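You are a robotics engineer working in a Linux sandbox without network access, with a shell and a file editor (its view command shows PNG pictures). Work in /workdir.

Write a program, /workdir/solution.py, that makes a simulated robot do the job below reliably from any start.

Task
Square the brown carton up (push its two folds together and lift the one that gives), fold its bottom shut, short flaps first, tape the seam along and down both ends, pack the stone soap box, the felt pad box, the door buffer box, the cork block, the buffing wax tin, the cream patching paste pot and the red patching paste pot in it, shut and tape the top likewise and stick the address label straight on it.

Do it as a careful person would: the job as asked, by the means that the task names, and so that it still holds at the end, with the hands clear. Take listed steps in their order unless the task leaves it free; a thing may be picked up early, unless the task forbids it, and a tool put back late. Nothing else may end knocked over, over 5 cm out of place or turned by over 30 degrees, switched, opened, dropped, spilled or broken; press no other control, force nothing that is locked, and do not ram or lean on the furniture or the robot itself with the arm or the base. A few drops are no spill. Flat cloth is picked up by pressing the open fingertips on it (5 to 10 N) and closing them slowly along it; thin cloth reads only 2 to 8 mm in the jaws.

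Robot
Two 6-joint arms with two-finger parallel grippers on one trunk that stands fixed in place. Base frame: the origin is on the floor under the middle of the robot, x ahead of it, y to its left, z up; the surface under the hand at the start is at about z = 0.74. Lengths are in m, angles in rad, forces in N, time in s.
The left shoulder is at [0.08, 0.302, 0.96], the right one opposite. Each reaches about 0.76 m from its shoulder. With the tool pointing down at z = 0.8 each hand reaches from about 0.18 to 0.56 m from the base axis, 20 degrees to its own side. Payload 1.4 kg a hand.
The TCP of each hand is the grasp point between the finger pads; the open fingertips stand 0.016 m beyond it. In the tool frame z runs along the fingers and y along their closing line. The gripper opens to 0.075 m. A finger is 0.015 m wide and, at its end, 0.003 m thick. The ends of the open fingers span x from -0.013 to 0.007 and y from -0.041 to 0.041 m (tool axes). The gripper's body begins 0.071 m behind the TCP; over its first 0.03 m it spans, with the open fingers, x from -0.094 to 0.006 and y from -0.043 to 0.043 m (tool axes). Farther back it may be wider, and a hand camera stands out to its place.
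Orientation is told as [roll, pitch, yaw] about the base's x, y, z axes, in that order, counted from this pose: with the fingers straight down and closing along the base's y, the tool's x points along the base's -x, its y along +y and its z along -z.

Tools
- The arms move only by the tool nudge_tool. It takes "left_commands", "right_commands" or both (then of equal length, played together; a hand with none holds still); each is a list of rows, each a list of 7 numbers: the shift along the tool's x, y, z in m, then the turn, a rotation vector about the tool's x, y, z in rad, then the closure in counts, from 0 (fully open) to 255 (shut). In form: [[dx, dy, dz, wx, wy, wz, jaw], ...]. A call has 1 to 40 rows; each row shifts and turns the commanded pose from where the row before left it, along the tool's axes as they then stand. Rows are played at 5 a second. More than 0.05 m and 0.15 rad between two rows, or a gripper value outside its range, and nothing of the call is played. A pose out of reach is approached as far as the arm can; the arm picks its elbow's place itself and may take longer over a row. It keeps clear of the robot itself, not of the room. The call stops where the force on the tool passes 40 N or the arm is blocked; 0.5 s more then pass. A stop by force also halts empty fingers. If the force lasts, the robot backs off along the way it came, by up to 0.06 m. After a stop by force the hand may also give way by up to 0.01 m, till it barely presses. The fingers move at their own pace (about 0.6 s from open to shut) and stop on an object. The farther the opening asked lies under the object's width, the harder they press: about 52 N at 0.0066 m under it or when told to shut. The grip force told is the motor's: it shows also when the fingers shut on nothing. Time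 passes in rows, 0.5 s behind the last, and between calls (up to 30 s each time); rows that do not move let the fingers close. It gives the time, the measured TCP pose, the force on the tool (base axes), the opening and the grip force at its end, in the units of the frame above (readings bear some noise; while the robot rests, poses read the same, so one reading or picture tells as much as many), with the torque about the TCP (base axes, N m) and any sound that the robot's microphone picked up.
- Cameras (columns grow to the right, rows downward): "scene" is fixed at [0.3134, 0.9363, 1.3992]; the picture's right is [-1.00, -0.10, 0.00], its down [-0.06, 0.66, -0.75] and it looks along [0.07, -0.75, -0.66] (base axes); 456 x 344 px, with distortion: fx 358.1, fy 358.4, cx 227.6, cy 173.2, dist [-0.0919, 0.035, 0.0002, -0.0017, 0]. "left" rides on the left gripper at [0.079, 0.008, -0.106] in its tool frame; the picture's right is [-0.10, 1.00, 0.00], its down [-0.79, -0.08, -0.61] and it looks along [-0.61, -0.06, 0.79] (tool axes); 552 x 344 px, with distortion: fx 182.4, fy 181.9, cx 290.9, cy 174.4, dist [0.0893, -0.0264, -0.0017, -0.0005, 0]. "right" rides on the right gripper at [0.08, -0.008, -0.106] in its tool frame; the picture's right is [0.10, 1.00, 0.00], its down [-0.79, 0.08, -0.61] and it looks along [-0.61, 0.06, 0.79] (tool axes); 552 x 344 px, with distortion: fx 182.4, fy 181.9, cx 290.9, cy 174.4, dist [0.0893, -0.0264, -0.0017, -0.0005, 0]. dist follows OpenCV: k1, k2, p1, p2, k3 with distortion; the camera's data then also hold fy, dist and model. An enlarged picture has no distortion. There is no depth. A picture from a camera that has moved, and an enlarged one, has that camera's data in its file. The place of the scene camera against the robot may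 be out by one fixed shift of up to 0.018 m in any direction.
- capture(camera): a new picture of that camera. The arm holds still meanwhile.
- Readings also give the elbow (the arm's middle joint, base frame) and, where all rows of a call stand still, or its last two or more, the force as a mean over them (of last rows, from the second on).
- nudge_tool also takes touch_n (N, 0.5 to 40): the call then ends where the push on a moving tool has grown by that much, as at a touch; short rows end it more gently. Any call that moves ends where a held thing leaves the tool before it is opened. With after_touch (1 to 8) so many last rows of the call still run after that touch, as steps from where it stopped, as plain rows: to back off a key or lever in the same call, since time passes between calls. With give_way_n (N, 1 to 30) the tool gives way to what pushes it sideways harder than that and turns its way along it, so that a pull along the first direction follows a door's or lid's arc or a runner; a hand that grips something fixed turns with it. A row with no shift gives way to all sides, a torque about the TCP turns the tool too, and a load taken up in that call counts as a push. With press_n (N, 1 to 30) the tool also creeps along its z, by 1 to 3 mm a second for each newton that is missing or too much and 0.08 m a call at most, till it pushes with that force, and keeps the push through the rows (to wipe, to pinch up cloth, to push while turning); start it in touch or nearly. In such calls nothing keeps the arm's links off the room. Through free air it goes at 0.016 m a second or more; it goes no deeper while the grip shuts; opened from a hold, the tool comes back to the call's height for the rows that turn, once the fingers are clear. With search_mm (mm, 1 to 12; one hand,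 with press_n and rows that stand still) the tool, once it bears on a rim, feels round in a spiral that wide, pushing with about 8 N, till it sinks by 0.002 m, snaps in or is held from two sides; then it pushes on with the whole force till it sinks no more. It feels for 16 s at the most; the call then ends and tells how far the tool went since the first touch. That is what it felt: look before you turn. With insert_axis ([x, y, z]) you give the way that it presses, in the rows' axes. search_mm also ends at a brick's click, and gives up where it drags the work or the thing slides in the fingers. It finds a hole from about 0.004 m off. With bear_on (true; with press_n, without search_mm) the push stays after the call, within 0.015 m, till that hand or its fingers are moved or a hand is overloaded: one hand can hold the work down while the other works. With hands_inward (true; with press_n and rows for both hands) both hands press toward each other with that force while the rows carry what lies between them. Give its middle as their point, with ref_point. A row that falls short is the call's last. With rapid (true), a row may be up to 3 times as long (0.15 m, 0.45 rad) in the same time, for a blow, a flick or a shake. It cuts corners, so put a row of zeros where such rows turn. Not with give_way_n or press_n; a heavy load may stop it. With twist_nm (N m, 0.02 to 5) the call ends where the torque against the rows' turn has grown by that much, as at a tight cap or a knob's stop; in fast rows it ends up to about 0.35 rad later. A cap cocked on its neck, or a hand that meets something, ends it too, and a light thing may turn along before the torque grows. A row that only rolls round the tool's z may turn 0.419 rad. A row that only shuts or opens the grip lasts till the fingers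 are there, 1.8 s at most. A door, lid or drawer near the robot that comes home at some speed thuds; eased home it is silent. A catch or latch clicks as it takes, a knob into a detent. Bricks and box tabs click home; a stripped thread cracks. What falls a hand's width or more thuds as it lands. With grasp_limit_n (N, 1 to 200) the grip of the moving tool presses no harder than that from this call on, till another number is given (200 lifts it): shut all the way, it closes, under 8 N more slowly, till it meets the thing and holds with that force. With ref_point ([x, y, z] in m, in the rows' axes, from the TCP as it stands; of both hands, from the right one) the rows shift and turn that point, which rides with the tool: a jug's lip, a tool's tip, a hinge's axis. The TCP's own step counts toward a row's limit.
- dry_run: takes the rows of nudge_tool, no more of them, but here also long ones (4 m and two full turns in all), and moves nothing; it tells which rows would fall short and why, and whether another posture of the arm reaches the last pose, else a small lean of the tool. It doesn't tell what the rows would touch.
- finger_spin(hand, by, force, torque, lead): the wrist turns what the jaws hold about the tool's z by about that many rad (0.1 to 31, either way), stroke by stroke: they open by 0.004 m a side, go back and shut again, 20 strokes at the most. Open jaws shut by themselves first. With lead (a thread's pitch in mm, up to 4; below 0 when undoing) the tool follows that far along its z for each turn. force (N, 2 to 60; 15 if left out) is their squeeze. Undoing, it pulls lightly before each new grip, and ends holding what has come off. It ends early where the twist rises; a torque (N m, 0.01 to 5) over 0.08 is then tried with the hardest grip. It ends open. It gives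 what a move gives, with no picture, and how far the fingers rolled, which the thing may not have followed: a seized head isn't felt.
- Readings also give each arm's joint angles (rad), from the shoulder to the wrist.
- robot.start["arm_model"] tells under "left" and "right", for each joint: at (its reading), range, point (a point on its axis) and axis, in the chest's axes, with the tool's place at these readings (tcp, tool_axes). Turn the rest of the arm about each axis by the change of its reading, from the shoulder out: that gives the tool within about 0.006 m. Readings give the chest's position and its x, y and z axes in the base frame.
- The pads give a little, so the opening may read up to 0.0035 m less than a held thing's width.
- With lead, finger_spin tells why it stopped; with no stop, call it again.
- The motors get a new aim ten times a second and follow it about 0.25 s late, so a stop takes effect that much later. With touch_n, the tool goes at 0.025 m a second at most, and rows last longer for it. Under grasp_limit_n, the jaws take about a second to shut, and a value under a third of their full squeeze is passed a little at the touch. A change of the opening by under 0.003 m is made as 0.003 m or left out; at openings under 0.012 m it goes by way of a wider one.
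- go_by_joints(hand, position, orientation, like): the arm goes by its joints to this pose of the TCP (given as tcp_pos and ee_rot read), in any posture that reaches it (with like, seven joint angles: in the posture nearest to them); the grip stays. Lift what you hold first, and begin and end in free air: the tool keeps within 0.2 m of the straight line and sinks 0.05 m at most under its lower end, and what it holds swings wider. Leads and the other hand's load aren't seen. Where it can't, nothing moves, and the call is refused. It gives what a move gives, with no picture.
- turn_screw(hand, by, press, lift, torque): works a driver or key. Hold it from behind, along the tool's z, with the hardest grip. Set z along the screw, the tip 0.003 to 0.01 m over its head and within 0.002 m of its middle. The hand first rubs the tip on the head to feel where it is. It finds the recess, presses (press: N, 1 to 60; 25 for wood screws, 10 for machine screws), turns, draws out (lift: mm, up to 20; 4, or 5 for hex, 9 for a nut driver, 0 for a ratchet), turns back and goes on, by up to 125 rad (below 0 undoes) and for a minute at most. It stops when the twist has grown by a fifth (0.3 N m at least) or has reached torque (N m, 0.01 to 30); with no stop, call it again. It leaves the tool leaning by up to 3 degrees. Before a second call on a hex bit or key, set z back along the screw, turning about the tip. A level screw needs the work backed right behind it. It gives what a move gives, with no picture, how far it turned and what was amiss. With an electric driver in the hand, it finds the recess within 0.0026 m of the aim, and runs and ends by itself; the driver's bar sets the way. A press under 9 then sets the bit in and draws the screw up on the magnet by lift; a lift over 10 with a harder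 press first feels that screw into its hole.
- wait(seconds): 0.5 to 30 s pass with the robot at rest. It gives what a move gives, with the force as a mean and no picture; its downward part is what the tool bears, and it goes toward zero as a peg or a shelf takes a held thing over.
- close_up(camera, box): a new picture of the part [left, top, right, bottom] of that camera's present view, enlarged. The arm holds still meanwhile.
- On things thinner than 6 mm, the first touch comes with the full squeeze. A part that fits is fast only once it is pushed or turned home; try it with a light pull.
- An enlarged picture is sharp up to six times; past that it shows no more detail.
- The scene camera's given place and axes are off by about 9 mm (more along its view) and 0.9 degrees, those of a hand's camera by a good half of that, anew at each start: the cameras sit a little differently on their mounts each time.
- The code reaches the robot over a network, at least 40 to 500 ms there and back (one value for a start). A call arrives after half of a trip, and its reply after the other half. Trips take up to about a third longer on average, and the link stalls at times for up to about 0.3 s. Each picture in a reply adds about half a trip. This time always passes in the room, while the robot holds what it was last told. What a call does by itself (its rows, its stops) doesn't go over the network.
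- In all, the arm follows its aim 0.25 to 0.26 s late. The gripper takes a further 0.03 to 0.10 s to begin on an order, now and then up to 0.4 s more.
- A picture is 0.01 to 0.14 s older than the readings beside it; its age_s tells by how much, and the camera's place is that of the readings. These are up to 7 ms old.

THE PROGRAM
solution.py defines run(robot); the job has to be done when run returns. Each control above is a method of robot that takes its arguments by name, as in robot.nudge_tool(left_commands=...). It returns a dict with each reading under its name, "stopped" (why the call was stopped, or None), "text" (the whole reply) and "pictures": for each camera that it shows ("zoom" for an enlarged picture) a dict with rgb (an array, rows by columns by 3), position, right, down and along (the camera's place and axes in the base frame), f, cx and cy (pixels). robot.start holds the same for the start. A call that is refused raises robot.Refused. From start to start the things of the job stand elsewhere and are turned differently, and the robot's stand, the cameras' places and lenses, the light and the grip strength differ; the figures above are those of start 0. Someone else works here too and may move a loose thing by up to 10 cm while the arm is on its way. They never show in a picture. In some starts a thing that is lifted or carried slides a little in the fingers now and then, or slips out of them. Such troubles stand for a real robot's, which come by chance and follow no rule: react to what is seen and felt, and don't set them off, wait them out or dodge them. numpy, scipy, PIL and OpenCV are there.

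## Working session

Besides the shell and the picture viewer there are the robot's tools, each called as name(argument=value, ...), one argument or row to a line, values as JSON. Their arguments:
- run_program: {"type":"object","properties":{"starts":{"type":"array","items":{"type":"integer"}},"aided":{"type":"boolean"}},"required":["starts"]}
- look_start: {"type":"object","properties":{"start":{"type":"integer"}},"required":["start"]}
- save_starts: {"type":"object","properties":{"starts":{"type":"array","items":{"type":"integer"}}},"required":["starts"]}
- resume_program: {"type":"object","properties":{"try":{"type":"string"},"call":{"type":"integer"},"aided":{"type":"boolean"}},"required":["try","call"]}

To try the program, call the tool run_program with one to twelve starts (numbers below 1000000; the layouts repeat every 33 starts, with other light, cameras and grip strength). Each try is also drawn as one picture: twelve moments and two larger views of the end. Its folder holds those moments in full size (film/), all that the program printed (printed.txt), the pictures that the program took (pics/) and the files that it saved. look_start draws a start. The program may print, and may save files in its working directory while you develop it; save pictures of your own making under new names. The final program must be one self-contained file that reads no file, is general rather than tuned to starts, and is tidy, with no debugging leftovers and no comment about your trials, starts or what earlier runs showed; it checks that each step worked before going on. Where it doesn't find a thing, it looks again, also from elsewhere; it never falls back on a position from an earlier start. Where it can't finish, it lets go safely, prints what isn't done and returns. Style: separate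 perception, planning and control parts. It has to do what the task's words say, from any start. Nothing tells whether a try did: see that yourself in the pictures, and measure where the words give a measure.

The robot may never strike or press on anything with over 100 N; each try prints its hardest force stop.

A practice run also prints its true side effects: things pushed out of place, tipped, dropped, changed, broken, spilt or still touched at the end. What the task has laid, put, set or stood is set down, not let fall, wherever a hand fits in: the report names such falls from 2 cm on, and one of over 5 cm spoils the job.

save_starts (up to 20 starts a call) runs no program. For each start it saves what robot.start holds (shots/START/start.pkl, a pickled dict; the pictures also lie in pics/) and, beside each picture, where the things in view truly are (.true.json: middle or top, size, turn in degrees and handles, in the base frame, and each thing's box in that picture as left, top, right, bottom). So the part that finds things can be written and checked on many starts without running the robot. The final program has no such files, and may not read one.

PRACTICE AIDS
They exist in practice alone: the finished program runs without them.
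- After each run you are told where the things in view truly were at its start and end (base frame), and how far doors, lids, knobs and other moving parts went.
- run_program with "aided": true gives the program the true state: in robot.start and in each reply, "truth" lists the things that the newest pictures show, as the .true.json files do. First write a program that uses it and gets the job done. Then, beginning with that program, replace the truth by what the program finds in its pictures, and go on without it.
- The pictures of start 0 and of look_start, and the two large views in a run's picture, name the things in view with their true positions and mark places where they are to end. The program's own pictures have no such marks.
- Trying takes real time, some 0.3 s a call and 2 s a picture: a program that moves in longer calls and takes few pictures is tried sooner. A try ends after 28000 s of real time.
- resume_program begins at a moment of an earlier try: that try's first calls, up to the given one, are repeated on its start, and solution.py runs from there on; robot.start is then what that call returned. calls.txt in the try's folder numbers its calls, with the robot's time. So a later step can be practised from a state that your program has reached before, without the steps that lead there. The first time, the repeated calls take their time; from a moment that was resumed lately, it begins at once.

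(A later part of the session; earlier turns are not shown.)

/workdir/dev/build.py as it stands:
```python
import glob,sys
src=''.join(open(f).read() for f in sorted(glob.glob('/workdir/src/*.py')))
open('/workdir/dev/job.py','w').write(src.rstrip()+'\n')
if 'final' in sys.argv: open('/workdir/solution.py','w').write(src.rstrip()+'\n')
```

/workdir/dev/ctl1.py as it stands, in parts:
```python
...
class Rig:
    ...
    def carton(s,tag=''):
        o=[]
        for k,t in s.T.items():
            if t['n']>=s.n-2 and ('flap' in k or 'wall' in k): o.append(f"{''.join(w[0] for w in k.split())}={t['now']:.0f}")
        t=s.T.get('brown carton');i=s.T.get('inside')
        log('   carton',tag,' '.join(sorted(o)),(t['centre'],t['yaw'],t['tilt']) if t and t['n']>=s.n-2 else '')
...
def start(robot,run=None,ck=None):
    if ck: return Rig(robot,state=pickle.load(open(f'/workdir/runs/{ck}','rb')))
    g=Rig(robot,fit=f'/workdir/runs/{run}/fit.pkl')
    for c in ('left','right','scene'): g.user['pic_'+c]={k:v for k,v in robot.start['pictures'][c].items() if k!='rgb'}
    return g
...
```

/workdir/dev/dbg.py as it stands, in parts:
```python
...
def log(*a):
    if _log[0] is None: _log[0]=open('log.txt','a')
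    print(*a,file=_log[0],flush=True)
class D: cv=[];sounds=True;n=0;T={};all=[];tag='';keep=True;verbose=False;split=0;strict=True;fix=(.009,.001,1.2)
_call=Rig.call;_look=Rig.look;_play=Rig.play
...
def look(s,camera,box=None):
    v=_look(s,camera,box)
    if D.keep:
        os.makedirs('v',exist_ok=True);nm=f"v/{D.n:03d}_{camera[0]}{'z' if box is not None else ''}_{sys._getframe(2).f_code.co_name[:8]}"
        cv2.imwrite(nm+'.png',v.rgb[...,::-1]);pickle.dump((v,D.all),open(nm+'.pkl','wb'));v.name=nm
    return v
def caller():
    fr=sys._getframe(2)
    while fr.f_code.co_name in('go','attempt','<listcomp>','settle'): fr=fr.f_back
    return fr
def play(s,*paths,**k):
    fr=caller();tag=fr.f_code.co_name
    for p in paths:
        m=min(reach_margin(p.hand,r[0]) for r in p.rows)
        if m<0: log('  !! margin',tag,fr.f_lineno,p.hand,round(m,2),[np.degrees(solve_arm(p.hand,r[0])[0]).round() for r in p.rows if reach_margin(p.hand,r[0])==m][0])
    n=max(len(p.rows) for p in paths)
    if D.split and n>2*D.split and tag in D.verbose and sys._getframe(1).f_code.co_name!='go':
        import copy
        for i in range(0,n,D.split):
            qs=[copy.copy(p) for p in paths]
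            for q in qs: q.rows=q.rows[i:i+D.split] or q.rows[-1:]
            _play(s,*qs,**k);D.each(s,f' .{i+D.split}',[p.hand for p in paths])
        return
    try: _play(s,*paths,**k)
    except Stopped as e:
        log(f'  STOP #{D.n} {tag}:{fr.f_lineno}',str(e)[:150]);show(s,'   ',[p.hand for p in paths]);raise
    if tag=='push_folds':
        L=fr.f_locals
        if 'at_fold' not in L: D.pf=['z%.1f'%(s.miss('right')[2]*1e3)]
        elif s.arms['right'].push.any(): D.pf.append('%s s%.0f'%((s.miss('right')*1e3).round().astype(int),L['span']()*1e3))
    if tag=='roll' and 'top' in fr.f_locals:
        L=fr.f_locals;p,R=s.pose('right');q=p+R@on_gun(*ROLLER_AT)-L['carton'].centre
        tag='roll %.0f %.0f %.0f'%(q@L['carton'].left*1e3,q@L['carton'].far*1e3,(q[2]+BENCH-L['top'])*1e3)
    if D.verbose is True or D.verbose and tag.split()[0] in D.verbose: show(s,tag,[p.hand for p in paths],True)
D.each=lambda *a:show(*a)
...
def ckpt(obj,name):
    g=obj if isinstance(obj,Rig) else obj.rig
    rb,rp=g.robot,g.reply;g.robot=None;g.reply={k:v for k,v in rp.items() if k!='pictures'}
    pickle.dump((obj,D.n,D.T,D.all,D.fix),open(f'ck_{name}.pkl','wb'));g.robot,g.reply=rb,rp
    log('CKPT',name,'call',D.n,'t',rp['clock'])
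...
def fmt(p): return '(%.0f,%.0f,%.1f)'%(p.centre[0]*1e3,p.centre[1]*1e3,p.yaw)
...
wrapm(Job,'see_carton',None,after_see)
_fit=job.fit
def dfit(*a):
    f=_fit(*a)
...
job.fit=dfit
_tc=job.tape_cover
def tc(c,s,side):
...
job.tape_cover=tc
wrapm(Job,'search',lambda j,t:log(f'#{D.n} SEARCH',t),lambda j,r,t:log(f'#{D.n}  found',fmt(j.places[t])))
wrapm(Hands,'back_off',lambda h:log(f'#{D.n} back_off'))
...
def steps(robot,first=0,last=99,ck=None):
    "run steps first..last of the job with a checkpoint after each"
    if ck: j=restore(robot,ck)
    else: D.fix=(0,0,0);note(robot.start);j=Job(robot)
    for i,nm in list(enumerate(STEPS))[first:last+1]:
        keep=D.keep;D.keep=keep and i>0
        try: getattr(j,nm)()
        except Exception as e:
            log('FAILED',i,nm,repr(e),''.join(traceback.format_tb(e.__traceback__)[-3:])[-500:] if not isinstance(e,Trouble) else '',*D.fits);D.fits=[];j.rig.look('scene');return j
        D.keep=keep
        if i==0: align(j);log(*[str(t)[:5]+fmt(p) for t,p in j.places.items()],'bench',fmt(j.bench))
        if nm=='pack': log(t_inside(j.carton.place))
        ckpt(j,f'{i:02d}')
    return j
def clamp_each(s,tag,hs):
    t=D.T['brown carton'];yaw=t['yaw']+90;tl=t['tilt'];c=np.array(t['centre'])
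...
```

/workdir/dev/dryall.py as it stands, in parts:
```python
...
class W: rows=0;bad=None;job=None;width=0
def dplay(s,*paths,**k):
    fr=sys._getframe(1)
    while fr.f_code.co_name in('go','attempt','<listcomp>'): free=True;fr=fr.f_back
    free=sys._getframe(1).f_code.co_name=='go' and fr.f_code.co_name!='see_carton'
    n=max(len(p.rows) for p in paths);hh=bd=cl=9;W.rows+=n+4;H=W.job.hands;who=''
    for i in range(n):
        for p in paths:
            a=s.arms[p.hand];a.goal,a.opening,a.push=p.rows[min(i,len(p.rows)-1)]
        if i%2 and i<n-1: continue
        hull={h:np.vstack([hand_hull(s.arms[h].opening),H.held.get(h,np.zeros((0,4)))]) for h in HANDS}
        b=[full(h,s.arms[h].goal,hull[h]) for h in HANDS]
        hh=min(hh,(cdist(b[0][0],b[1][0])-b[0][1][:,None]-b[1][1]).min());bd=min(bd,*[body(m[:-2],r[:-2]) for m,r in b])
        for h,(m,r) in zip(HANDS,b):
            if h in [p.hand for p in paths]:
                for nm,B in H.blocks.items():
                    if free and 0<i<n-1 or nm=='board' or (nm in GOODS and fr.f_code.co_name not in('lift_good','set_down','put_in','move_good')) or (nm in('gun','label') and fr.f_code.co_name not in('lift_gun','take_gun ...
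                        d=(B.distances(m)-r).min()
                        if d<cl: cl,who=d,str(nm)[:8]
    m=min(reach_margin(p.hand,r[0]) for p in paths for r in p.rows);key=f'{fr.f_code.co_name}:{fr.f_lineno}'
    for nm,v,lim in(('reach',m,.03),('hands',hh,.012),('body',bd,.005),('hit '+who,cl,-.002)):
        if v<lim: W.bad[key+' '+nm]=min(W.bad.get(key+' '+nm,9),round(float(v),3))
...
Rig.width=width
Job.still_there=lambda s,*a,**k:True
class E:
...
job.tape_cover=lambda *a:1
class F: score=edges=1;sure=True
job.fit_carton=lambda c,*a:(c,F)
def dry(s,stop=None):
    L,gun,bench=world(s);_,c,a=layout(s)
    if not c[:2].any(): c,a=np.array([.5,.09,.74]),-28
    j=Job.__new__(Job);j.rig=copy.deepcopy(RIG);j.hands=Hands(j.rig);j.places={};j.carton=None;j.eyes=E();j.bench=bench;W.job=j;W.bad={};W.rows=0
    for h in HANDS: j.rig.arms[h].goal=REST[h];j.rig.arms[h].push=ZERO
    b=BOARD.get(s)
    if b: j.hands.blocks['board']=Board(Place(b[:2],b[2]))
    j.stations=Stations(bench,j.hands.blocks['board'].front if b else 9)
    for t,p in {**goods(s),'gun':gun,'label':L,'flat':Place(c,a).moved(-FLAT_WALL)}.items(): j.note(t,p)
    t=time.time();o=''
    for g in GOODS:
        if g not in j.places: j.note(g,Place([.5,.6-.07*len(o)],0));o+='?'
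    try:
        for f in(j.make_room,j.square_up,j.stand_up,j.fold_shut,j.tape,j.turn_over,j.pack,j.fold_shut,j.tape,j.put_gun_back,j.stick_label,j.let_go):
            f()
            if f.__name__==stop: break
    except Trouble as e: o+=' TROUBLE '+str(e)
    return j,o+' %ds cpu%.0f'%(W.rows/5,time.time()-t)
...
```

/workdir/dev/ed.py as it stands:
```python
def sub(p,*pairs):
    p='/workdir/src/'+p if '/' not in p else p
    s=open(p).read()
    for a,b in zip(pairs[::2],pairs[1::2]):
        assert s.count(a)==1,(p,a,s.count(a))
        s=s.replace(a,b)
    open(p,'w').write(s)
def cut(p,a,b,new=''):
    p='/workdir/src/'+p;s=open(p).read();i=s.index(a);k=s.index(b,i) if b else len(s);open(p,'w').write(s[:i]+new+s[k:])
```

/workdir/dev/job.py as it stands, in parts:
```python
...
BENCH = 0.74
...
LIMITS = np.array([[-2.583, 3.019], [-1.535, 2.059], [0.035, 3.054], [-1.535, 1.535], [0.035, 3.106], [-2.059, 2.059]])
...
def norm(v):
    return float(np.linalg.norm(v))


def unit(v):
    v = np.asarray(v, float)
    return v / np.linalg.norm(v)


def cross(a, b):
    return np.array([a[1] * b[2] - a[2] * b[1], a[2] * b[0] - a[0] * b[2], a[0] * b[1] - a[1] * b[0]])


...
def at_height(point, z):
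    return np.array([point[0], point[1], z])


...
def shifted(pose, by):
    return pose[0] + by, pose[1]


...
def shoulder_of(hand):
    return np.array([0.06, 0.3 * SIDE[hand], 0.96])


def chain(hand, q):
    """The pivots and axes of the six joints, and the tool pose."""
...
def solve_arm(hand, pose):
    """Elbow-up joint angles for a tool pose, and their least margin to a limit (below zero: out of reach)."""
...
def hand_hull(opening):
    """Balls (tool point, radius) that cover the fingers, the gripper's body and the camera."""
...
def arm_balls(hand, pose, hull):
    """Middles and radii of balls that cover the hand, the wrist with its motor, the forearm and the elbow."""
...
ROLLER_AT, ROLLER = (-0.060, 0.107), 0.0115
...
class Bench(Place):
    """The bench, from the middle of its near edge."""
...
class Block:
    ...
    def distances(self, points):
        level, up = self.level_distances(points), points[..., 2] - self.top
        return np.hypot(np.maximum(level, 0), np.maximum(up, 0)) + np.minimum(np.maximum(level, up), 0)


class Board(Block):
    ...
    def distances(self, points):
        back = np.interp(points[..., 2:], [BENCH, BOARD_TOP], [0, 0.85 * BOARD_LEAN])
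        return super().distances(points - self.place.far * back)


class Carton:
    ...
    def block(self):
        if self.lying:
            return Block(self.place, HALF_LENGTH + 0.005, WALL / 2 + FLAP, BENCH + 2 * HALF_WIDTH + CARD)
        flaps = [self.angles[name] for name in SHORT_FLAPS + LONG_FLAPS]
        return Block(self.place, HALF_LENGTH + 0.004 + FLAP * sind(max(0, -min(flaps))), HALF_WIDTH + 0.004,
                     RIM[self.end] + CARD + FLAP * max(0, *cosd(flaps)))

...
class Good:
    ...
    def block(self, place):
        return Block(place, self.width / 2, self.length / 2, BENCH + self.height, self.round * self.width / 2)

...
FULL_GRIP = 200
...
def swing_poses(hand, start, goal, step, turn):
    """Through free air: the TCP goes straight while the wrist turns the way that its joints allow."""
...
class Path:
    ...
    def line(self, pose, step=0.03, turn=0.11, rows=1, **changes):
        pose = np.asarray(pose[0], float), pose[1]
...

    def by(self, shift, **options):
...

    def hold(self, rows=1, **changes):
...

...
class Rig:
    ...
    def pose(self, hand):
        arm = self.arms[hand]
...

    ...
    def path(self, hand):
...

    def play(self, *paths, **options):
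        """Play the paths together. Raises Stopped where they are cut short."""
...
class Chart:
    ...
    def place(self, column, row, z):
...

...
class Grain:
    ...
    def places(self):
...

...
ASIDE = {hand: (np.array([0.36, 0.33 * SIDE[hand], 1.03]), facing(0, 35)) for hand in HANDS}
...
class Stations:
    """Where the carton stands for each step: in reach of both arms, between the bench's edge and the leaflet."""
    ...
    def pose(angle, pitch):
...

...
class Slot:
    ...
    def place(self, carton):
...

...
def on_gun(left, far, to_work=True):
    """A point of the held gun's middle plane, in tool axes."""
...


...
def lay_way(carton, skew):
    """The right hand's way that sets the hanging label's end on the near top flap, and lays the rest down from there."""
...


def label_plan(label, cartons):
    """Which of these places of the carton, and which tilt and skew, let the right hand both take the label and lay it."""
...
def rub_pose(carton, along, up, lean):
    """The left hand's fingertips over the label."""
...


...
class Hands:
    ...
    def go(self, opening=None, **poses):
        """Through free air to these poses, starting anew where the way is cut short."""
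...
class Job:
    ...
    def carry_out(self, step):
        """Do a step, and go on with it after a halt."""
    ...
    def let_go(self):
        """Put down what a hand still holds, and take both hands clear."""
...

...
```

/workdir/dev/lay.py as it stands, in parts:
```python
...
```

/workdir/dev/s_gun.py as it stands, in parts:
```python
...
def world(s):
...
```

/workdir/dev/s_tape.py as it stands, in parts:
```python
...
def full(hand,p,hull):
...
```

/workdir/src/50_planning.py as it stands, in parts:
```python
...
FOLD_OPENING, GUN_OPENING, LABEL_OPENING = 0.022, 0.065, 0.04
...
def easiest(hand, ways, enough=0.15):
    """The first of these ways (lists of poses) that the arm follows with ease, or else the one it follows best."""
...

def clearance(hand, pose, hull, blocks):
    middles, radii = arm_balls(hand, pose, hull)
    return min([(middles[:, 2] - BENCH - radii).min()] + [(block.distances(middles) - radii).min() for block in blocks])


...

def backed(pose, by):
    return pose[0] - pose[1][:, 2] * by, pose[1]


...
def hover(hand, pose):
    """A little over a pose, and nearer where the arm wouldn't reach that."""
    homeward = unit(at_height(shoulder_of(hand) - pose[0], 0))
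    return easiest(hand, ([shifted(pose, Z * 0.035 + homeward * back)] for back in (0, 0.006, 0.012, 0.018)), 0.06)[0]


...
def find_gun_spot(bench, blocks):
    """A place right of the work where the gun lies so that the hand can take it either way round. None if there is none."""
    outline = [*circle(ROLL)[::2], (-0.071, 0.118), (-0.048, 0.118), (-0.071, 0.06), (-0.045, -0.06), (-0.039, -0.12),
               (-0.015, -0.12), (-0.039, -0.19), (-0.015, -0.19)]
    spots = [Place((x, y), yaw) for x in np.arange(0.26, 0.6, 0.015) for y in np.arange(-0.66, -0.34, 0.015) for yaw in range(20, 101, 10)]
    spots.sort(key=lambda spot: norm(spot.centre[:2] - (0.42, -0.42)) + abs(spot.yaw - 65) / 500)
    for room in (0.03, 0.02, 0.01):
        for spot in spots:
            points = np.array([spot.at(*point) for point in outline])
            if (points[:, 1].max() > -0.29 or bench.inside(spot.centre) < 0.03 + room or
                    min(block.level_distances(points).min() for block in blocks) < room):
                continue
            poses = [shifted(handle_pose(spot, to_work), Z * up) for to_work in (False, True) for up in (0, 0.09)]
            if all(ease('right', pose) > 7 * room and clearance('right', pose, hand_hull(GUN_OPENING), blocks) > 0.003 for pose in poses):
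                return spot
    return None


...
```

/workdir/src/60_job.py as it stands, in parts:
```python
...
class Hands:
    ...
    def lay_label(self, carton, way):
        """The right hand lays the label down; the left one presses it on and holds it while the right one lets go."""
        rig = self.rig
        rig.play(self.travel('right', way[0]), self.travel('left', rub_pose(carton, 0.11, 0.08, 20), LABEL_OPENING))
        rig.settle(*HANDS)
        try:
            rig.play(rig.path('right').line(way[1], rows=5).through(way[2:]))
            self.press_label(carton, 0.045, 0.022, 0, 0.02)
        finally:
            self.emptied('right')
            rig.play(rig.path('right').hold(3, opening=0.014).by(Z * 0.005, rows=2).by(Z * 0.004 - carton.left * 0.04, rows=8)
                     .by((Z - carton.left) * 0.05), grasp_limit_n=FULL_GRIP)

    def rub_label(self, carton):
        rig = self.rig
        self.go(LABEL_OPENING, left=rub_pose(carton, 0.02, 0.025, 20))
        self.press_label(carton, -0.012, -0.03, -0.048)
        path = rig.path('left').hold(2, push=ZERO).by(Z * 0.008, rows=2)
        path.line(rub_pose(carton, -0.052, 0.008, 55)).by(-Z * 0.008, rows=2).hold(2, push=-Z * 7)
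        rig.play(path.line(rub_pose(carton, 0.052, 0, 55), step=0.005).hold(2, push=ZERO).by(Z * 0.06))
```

```bash
cd /workdir/dev; cat ed.py; python3 - <<'E'
from ed import *
cut('../dev/dbg.py',"_fit=job.fit\n","_tc=job.tape_cover",'''_fit=job.fit;_fn=job.fit_near
def report(f):
    fr=sys._getframe(2);n=fr.f_code.co_name;L=fr.f_locals
    if n=='still_there': log(f"#{D.n} still {str(L['thing'])[:9]} {f.score:.2f}/v{f.in_view:.2f}",fmt(f.place),'d%.0f,%.0f z%.0f'%(norm(f.place.centre-L['old'].centre)*1e3,f.place.yaw-L['old'].yaw,f.rise*1e3))
    if n in('in_slot','label_lies'): log(f"#{D.n} {n} {f.score:.2f}/v{f.in_view:.2f}",'d%.0f,%.0f'%(norm(f.place.centre-L['place'].centre)*1e3,f.place.yaw-L['place'].yaw))
    if n=='take_label': log(f"#{D.n} feeder {f.score:.2f} tilt",L['tilt'],'skew',L['skew'])
    return f
job.fit=lambda *a:report(_fit(*a));job.fit_near=lambda *a:report(_fn(*a))
''')
sub('./dbg.py',"lambda j,r,t:log(f'#{D.n}  found',fmt(j.places[t])))","lambda j,r,t:log(f'#{D.n}  found',r,fmt(j.places[t]) if t in j.places else 'gone'))",
"try: getattr(j,nm)()","try: j.carry_out(getattr(j,nm))","D.fits=[];j.rig.look('scene');return j","D.fits=[];j.rig.look('scene');j.let_go();return j",
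"        ckpt(j,f'{i:02d}')\n    return j","        ckpt(j,f'{i:02d}')\n    if last>=11: j.let_go()\n    return j",
"in('go','attempt','<listcomp>','settle')","in('go','attempt','<listcomp>','settle','<lambda>')",
"""            _play(s,*qs,**k);D.each(s,f' .{i+D.split}',[p.hand for p in paths])
""","""            _play(s,*qs,**k)
            if tag=='roll':
                L=fr.f_locals;p,R=s.pose('right');q=p+R@on_gun(*ROLLER_AT)-L['carton'].centre
                log('   roller %.0f %.0f %.0f'%(q@L['carton'].left*1e3,q@L['carton'].far*1e3,(q[2]+BENCH-L['top'])*1e3),s.reply.get('heard'),np.round(s.reply['right_wrist_force']))
            else: D.each(s,f' .{i+D.split}',[p.hand for p in paths])
""","n>2*D.split and tag in D.verbose and","n>2*D.split and D.verbose and tag in D.verbose and D.when(fr) and","strict=True;","strict=True;when=lambda fr:True;",
"    if D.verbose is True or D.verbose and tag.split()[0] in D.verbose:","    if D.verbose is True or D.verbose and tag.split()[0] in D.verbose and D.when(fr):")
sub('./dryall.py',"H.held.get(h,np.zeros((0,4)))","H.held[h].hull if h in H.held else np.zeros((0,4))",
"Job.still_there=lambda s,*a,**k:True","def st(s,t,*a,**k):\n    f=F();f.place=s.places[t];return f\nJob.still_there=st\njob.in_slot=lambda *a:True\nJob.label_lies=lambda s,a,d,g:d<.04\njob.fit=lambda *a:F()",
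"class F: score=edges=1;sure=True","class F: score=edges=1;rise=0;beats=lambda *a:False",
"j.carton=None;","j.carton=j.gun_spot=j.gun_home=None;j.rig.robot=None;bench=Bench(bench.centre,bench.yaw);","'move_good'","'carry_good'","not in('lift_gun','take_gun','peel_label','lay_gun')","not in('lift_gun','take','peel_label','set_down')",
"in('go','attempt','<listcomp>')","in('go','attempt','<listcomp>','<lambda>')",",j.stick_label,j.let_go)",",j.stick_label,lambda:j.hands.go(**ASIDE))")
E
python3 build.py; (python3 dryall.py $(seq 0 16) > ../tmp/d1.txt 2>&1 & python3 dryall.py $(seq 17 32) > ../tmp/d2.txt 2>&1; wait); cut -c1-420 ../tmp/d1.txt ../tmp/d2.txt
```

```text
def sub(p,*pairs):
    p='/workdir/src/'+p if '/' not in p else p
    s=open(p).read()
    for a,b in zip(pairs[::2],pairs[1::2]):
        assert s.count(a)==1,(p,a,s.count(a))
        s=s.replace(a,b)
    open(p,'w').write(s)
def cut(p,a,b,new=''):
    p='/workdir/src/'+p;s=open(p).read();i=s.index(a);k=s.index(b,i) if b else len(s);open(p,'w').write(s[:i]+new+s[k:])
0  783s cpu4 (305,-390,70.0) {'see_carton:2229 hit label': -0.016, 'clamp:1883 hit carton': -0.028, 'lay_label:2049 hands': 0.009, 'press_label:2044 hands': -0.013}
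1  742s cpu4 (305,-420,70.0) {}
2  778s cpu4 (380,-390,60.0) {}
3  804s cpu5 (305,-375,40.0) {'see_carton:2229 hit gun': -0.021}
4  766s cpu4 (395,-420,70.0) {}
5  757s cpu4 (380,-390,70.0) {}
6  796s cpu5 (275,-390,60.0) {}
7  782s cpu5 (350,-345,30.0) {}
8  817s cpu4 (410,-420,70.0) {}
9  817s cpu4 (425,-420,60.0) {}
10  771s cpu4 (410,-540,40.0) {'press_label:2044 hands': -0.02, 'lay_label:2056 reach': -0.026}
11  769s cpu4 (425,-540,50.0) {}
12  769s cpu4 (380,-405,70.0) {}
13  789s cpu4 (320,-345,40.0) {}
14  789s cpu4 (395,-390,60.0) {}
15  819s cpu4 (395,-405,60.0) {}
16 ? 748s cpu4 (335,-390,70.0) {}
17  784s cpu4 (380,-390,60.0) {'clamp:1883 hit carton': -0.028, 'press_label:2044 hands': -0.013}
18  790s cpu4 (410,-420,60.0) {}
19  791s cpu4 (320,-390,70.0) {'see_carton:2229 hit gun': -0.007}
20  761s cpu4 (410,-405,70.0) {}
21  787s cpu4 (380,-540,40.0) {'see_carton:2229 hit label': -0.021}
22  770s cpu4 (515,-465,50.0) {'press_label:2044 hands': -0.022}
23  776s cpu4 (350,-420,60.0) {'lift_good:1940 reach': 0.028, 'lift_good:1942 reach': 0.028}
24  784s cpu4 (350,-390,70.0) {}
25  806s cpu4 (320,-375,60.0) {'see_carton:2229 hit gun': -0.014}
26  810s cpu4 (425,-420,60.0) {'take_label:2434 hit label': -0.002}
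27  770s cpu4 (320,-390,70.0) {}
28  773s cpu4 (425,-420,60.0) {}
29  775s cpu4 (455,-495,50.0) {}
30  797s cpu4 (380,-585,50.0) {}
31  792s cpu4 (305,-540,30.0) {}
32  778s cpu4 (305,-375,60.0) {}
```

```bash
cd /workdir/dev; grep -n -A8 "^def full" s_tape.py; cat > t2.py <<'E'
from dryall import *
import dryall
_d=Rig.play
def dp(s,*paths,**k):
    fr=sys._getframe(1)
    if any('see_carton' in f.name for f in traceback.extract_stack()):
        for p in paths:
            H=W.job.hands
            for i,r in enumerate(p.rows):
                m,rr=arm_balls(p.hand,r[0],hand_hull(r[1]))
                for nm in('gun','label'):
                    if nm in H.blocks:
                        d=H.blocks[nm].distances(m)-rr
                        if d.min()<-.004: print('  ',[f.name for f in traceback.extract_stack()][-7:-4],nm,i,len(p.rows),round(d.min(),3),d.argmin(),r[0][0],r[1])
    return _d(s,*paths,**k)
for s in (0,3,21): 
    Rig.play=dp;dry(s);print(s)
Rig.play=_d
for s in range(33):
    L,gun,bench=world(s);st=Stations(Bench(bench.centre,bench.yaw),9);c,t,k=label_plan(L,st.labels)
    a=lay_way(c,k)[-1];o=[]
    for al in(0,.02):
        b=[full('right',a,hand_hull(0)),full('left',rub_pose(c,al,0,20),hand_hull(.04))];dd=cdist(b[0][0],b[1][0])-b[0][1][:,None]-b[1][1];o.append((round(float(dd.min()),3),*map(int,np.unravel_index(dd.argmin(),dd.shape))))
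    print(s,c.yaw,t,k,o[0],end=' | ')
E
python3 t2.py
```

```text
13:def full(hand,p,hull):
14-    m,r=arm_balls(hand,p,hull);pv=chain(hand,solve_arm(hand,p)[0])[0]
15-    return np.vstack([m,(pv[1]+pv[2]*3)/4,(pv[1]+pv[2])/2,pv[1]]),np.r_[r,.045,.045,.06]
16-def body(m,r):
17-    m,r=m[:-3],r[:-3]
18-    d=np.stack([m[:,0]-.16,np.abs(m[:,1])-.42,m[:,2]-.895],1);a=np.linalg.norm(np.maximum(d,0),axis=1)+np.minimum(d.max(1),0)-r
19-    b=np.hypot(m[:,0]+.03,m[:,1])-.06-r
20-    return min(a.min(),b.min())
21-H22=hand_hull(.022)
   ['until', 'slide', 'see_carton'] label 1 12 -0.016 0 [ 0.4816 -0.1823  0.7661] 0
   ['until', 'slide', 'see_carton'] label 2 12 -0.016 0 [ 0.4707 -0.2065  0.7417] 0
0
   ['until', 'slide', 'see_carton'] gun 3 13 -0.007 0 [ 0.4937 -0.2044  0.7786] 0
   ['until', 'slide', 'see_carton'] gun 2 12 -0.021 0 [ 0.4707 -0.2065  0.7417] 0
3
   ['until', 'slide', 'see_carton'] label 2 12 -0.021 0 [ 0.4707 -0.2065  0.7417] 0
   ['until', 'slide', 'see_carton'] label 3 12 -0.005 0 [ 0.4506 -0.2058  0.7737] 0
21
0 5.0 40 0 (0.039, 13, 14) | 1 5.0 40 0 (0.039, 13, 14) | 2 5.0 40 0 (0.039, 13, 14) | 3 5.0 40 0 (0.039, 13, 14) | 4 5.0 40 0 (0.039, 13, 14) | 5 5.0 40 0 (0.039, 13, 14) | 6 5.0 40 0 (0.039, 13, 14) | 7 5.0 40 0 (0.039, 13, 14) | 8 5.0 40 0 (0.039, 13, 14) | 9 5.0 40 0 (0.039, 13, 14) | 10 5.0 32 15 (0.036, 13, 14) | 11 5.0 48 0 (0.039, 13, 14) | 12 5.0 40 0 (0.039, 13, 14) | 13 5.0 40 0 (0.039, 13, 14) | 14 5.0 40 0 (0.039, 13, 14) | 15 5.0 40 0 (0.039, 13, 14) | 16 5.0 40 0 (0.039, 13, 14) | 17 5.0 40 0 (0.039, 13, 14) | 18 5.0 40 0 (0.039, 13, 14) | 19 5.0 40 0 (0.039, 13, 14) | 20 5.0 40 0 (0.039, 13, 14) | 21 5.0 48 0 (0.039, 13, 14) | 22 -15.0 62 30 (0.033, 13, 14) | 23 5.0 40 0 (0.039, 13, 14) | 24 5.0 40 0 (0.039, 13, 14) | 25 5.0 40 0 (0.039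, 13, 14) | 26 5.0 40 0 (0.039, 13, 14) | 27 5.0 40 0 (0.039, 13, 14) | 28 5.0 40 0 (0.039, 13, 14) | 29 5.0 40 0 (0.039, 13, 14) | 30 5.0 40 0 (0.039, 13, 14) | 31 5.0 40 0 (0.039, 13, 14) | 32 5.0 40 0 (0.039, 13, 14) | 
```

```bash
cd /workdir/dev; cat > t2.py <<'E'
from dryall import *
_c=job.clear_way
def cw(hand,a,b,hull,blocks):
    w=_c(hand,a,b,hull,blocks)
    ps=[p for x,y in zip([a]+w,w) for p in swing_poses(hand,x,y,.04,.135)]
    if min(p[0][2] for p in ps)<min(a[0][2],b[0][2])-.02:
        print(hand,[f.name for f in traceback.extract_stack()][-9:-3],len(w),a[0],b[0],'low %.3f'%min(p[0][2] for p in ps),np.degrees(solve_arm(hand,a)[0]).round(),[np.degrees(solve_arm(hand,x)[0]).round() for x in w],[x[0] for x in w])
    return w
job.clear_way=cw
dry(0)
E
python3 t2.py | cut -c1-400
```

```text
right ['slide_to', 'until', 'slide', 'see_carton', 'attempt', '<lambda>'] 2 [ 0.513  -0.1327  0.8983] [ 0.29 -0.2   1.03] low 0.808 [  5.  62.  42.  77.  32. -37.] [array([ -3.,  73.,  42.,  81.,  33., -52.]), array([ 14., -25., 117.,  57.,  68., -32.])] [array([ 0.5055, -0.205 ,  0.8078]), array([ 0.29, -0.2 ,  1.03])]
right ['slide_to', 'until', 'slide', 'see_carton', 'attempt', '<lambda>'] 2 [ 0.5033 -0.1337  0.815 ] [ 0.29 -0.2   1.03] low 0.742 [  7.  71.  42.  74.  39. -36.] [array([ -1.,  81.,  42.,  81.,  41., -49.]), array([ 14., -25., 117.,  57.,  68., -32.])] [array([ 0.4707, -0.2065,  0.7417]), array([ 0.29, -0.2 ,  1.03])]
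```

```bash
cd /workdir/dev; python3 - <<'E'
from ed import *
cut('50_planning.py',"def clearance(","def backed(",'''def clearances(hand, pose, hull, blocks):
    """How far the arm is from the bench and from each block."""
    middles, radii = arm_balls(hand, pose, hull)
    return np.array([(middles[:, 2] - BENCH - radii).min()] + [(block.distances(middles) - radii).min() for block in blocks])


def homeward(hand, point):
    return unit(at_height(shoulder_of(hand) - point, 0))


def within_reach(hand, pose):
    """This pose or, where the arm can't take it, one that is turned a little or drawn toward the shoulder."""
    position, axes = pose
    for _ in range(50):
        q = solve_arm(hand, (position, axes))[0]
        reached, axes = chain(hand, np.clip(q, LIMITS[:, 0] + 0.12, LIMITS[:, 1] - 0.12))[2]
        if q[2] < 0.55:
            position = position + homeward(hand, position) * 0.005
        elif norm(reached - position) < 0.002:
            break
    return reached, axes


def clear_way(hand, start, goal, hull, blocks):
    """Poses to swing through, the goal last, so that the arm and what it holds pass the blocks."""
    wanted = np.minimum(0.02, np.minimum(clearances(hand, start, hull, blocks), clearances(hand, goal, hull, blocks))) - 0.003
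    inward = homeward(hand, (start[0] + goal[0]) / 2)
    detours = [Z * up + inward * back + cross(Z, inward) * side for up in (0, 0.04, 0.08, 0.13, 0.2, 0.27)
               for back in (0, 0.05, 0.11) for side in (0, 0.08, -0.08)]
    best, most = None, -np.inf
    for detour in sorted(detours, key=norm):
        lifted = [within_reach(hand, shifted(end, detour)) for end in (start, goal)]
        for way in ([lifted[0], goal], [lifted[1], goal], [*lifted, goal]) if detour.any() else ([goal],):
            room = np.inf
            for pose in (pose for a, b in zip([start] + way, way) for pose in swing_poses(hand, a, b, 0.025, 0.135)):
                room = min(room, (clearances(hand, pose, hull, blocks) - wanted).min())
                if room <= most:
                    break
            if room > most:
                best, most = way, room
            if most >= 0:
                return best
    return best


''')
sub('50_planning.py',"""    homeward = unit(at_height(shoulder_of(hand) - pose[0], 0))
    return easiest(hand, ([shifted(pose, Z * 0.035 + homeward * back)] for back in (0, 0.006, 0.012, 0.018)), 0.06)[0]""",
"""    return easiest(hand, ([shifted(pose, Z * 0.035 + homeward(hand, pose[0]) * back)] for back in (0, 0.006, 0.012, 0.018)), 0.06)[0]""",
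"clearance('right', pose, hand_hull(GUN_OPENING), blocks) > 0.003 for pose in poses):","clearances('right', pose, hand_hull(GUN_OPENING), blocks).min() > 0.003\n                   for pose in poses):")
sub('60_job.py',"""            rig.play(rig.path('right').hold(3, opening=0.014).by(Z * 0.005, rows=2).by(Z * 0.004 - carton.left * 0.04, rows=8)
                     .by((Z - carton.left) * 0.05), grasp_limit_n=FULL_GRIP)
""","""            path = rig.path('right').hold(3, opening=0.014).by(Z * 0.005, rows=2).by(Z * 0.004 - carton.left * 0.04, rows=8)
            rig.play(path.line(within_reach('right', shifted(path.pose, (Z - carton.left) * 0.05))), grasp_limit_n=FULL_GRIP)
""","left=rub_pose(carton, 0.02, 0.025, 20))","left=rub_pose(carton, 0.02, 0.025, 20), right=ASIDE['right'])")
E
python3 build.py; python3 t2.py | cut -c1-400; (python3 dryall.py $(seq 0 16) > ../tmp/d1.txt 2>&1 & python3 dryall.py $(seq 17 32) > ../tmp/d2.txt 2>&1; wait); cat ../tmp/d1.txt ../tmp/d2.txt | grep -v "{}" | cut -c1-420
```

```text
0  783s cpu4 (305,-390,70.0) {'lay_label:2062 hands': 0.009, 'press_label:2057 hands': -0.013}
10  771s cpu4 (410,-540,40.0) {'lay_label:2062 hands': 0.004, 'press_label:2057 hands': -0.02}
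17  785s cpu4 (380,-390,60.0) {'press_label:2057 hands': -0.013}
22  770s cpu3 (515,-465,50.0) {'press_label:2057 hands': -0.022}
23  776s cpu4 (350,-420,60.0) {'lift_good:1953 reach': 0.028, 'lift_good:1955 reach': 0.028}
```

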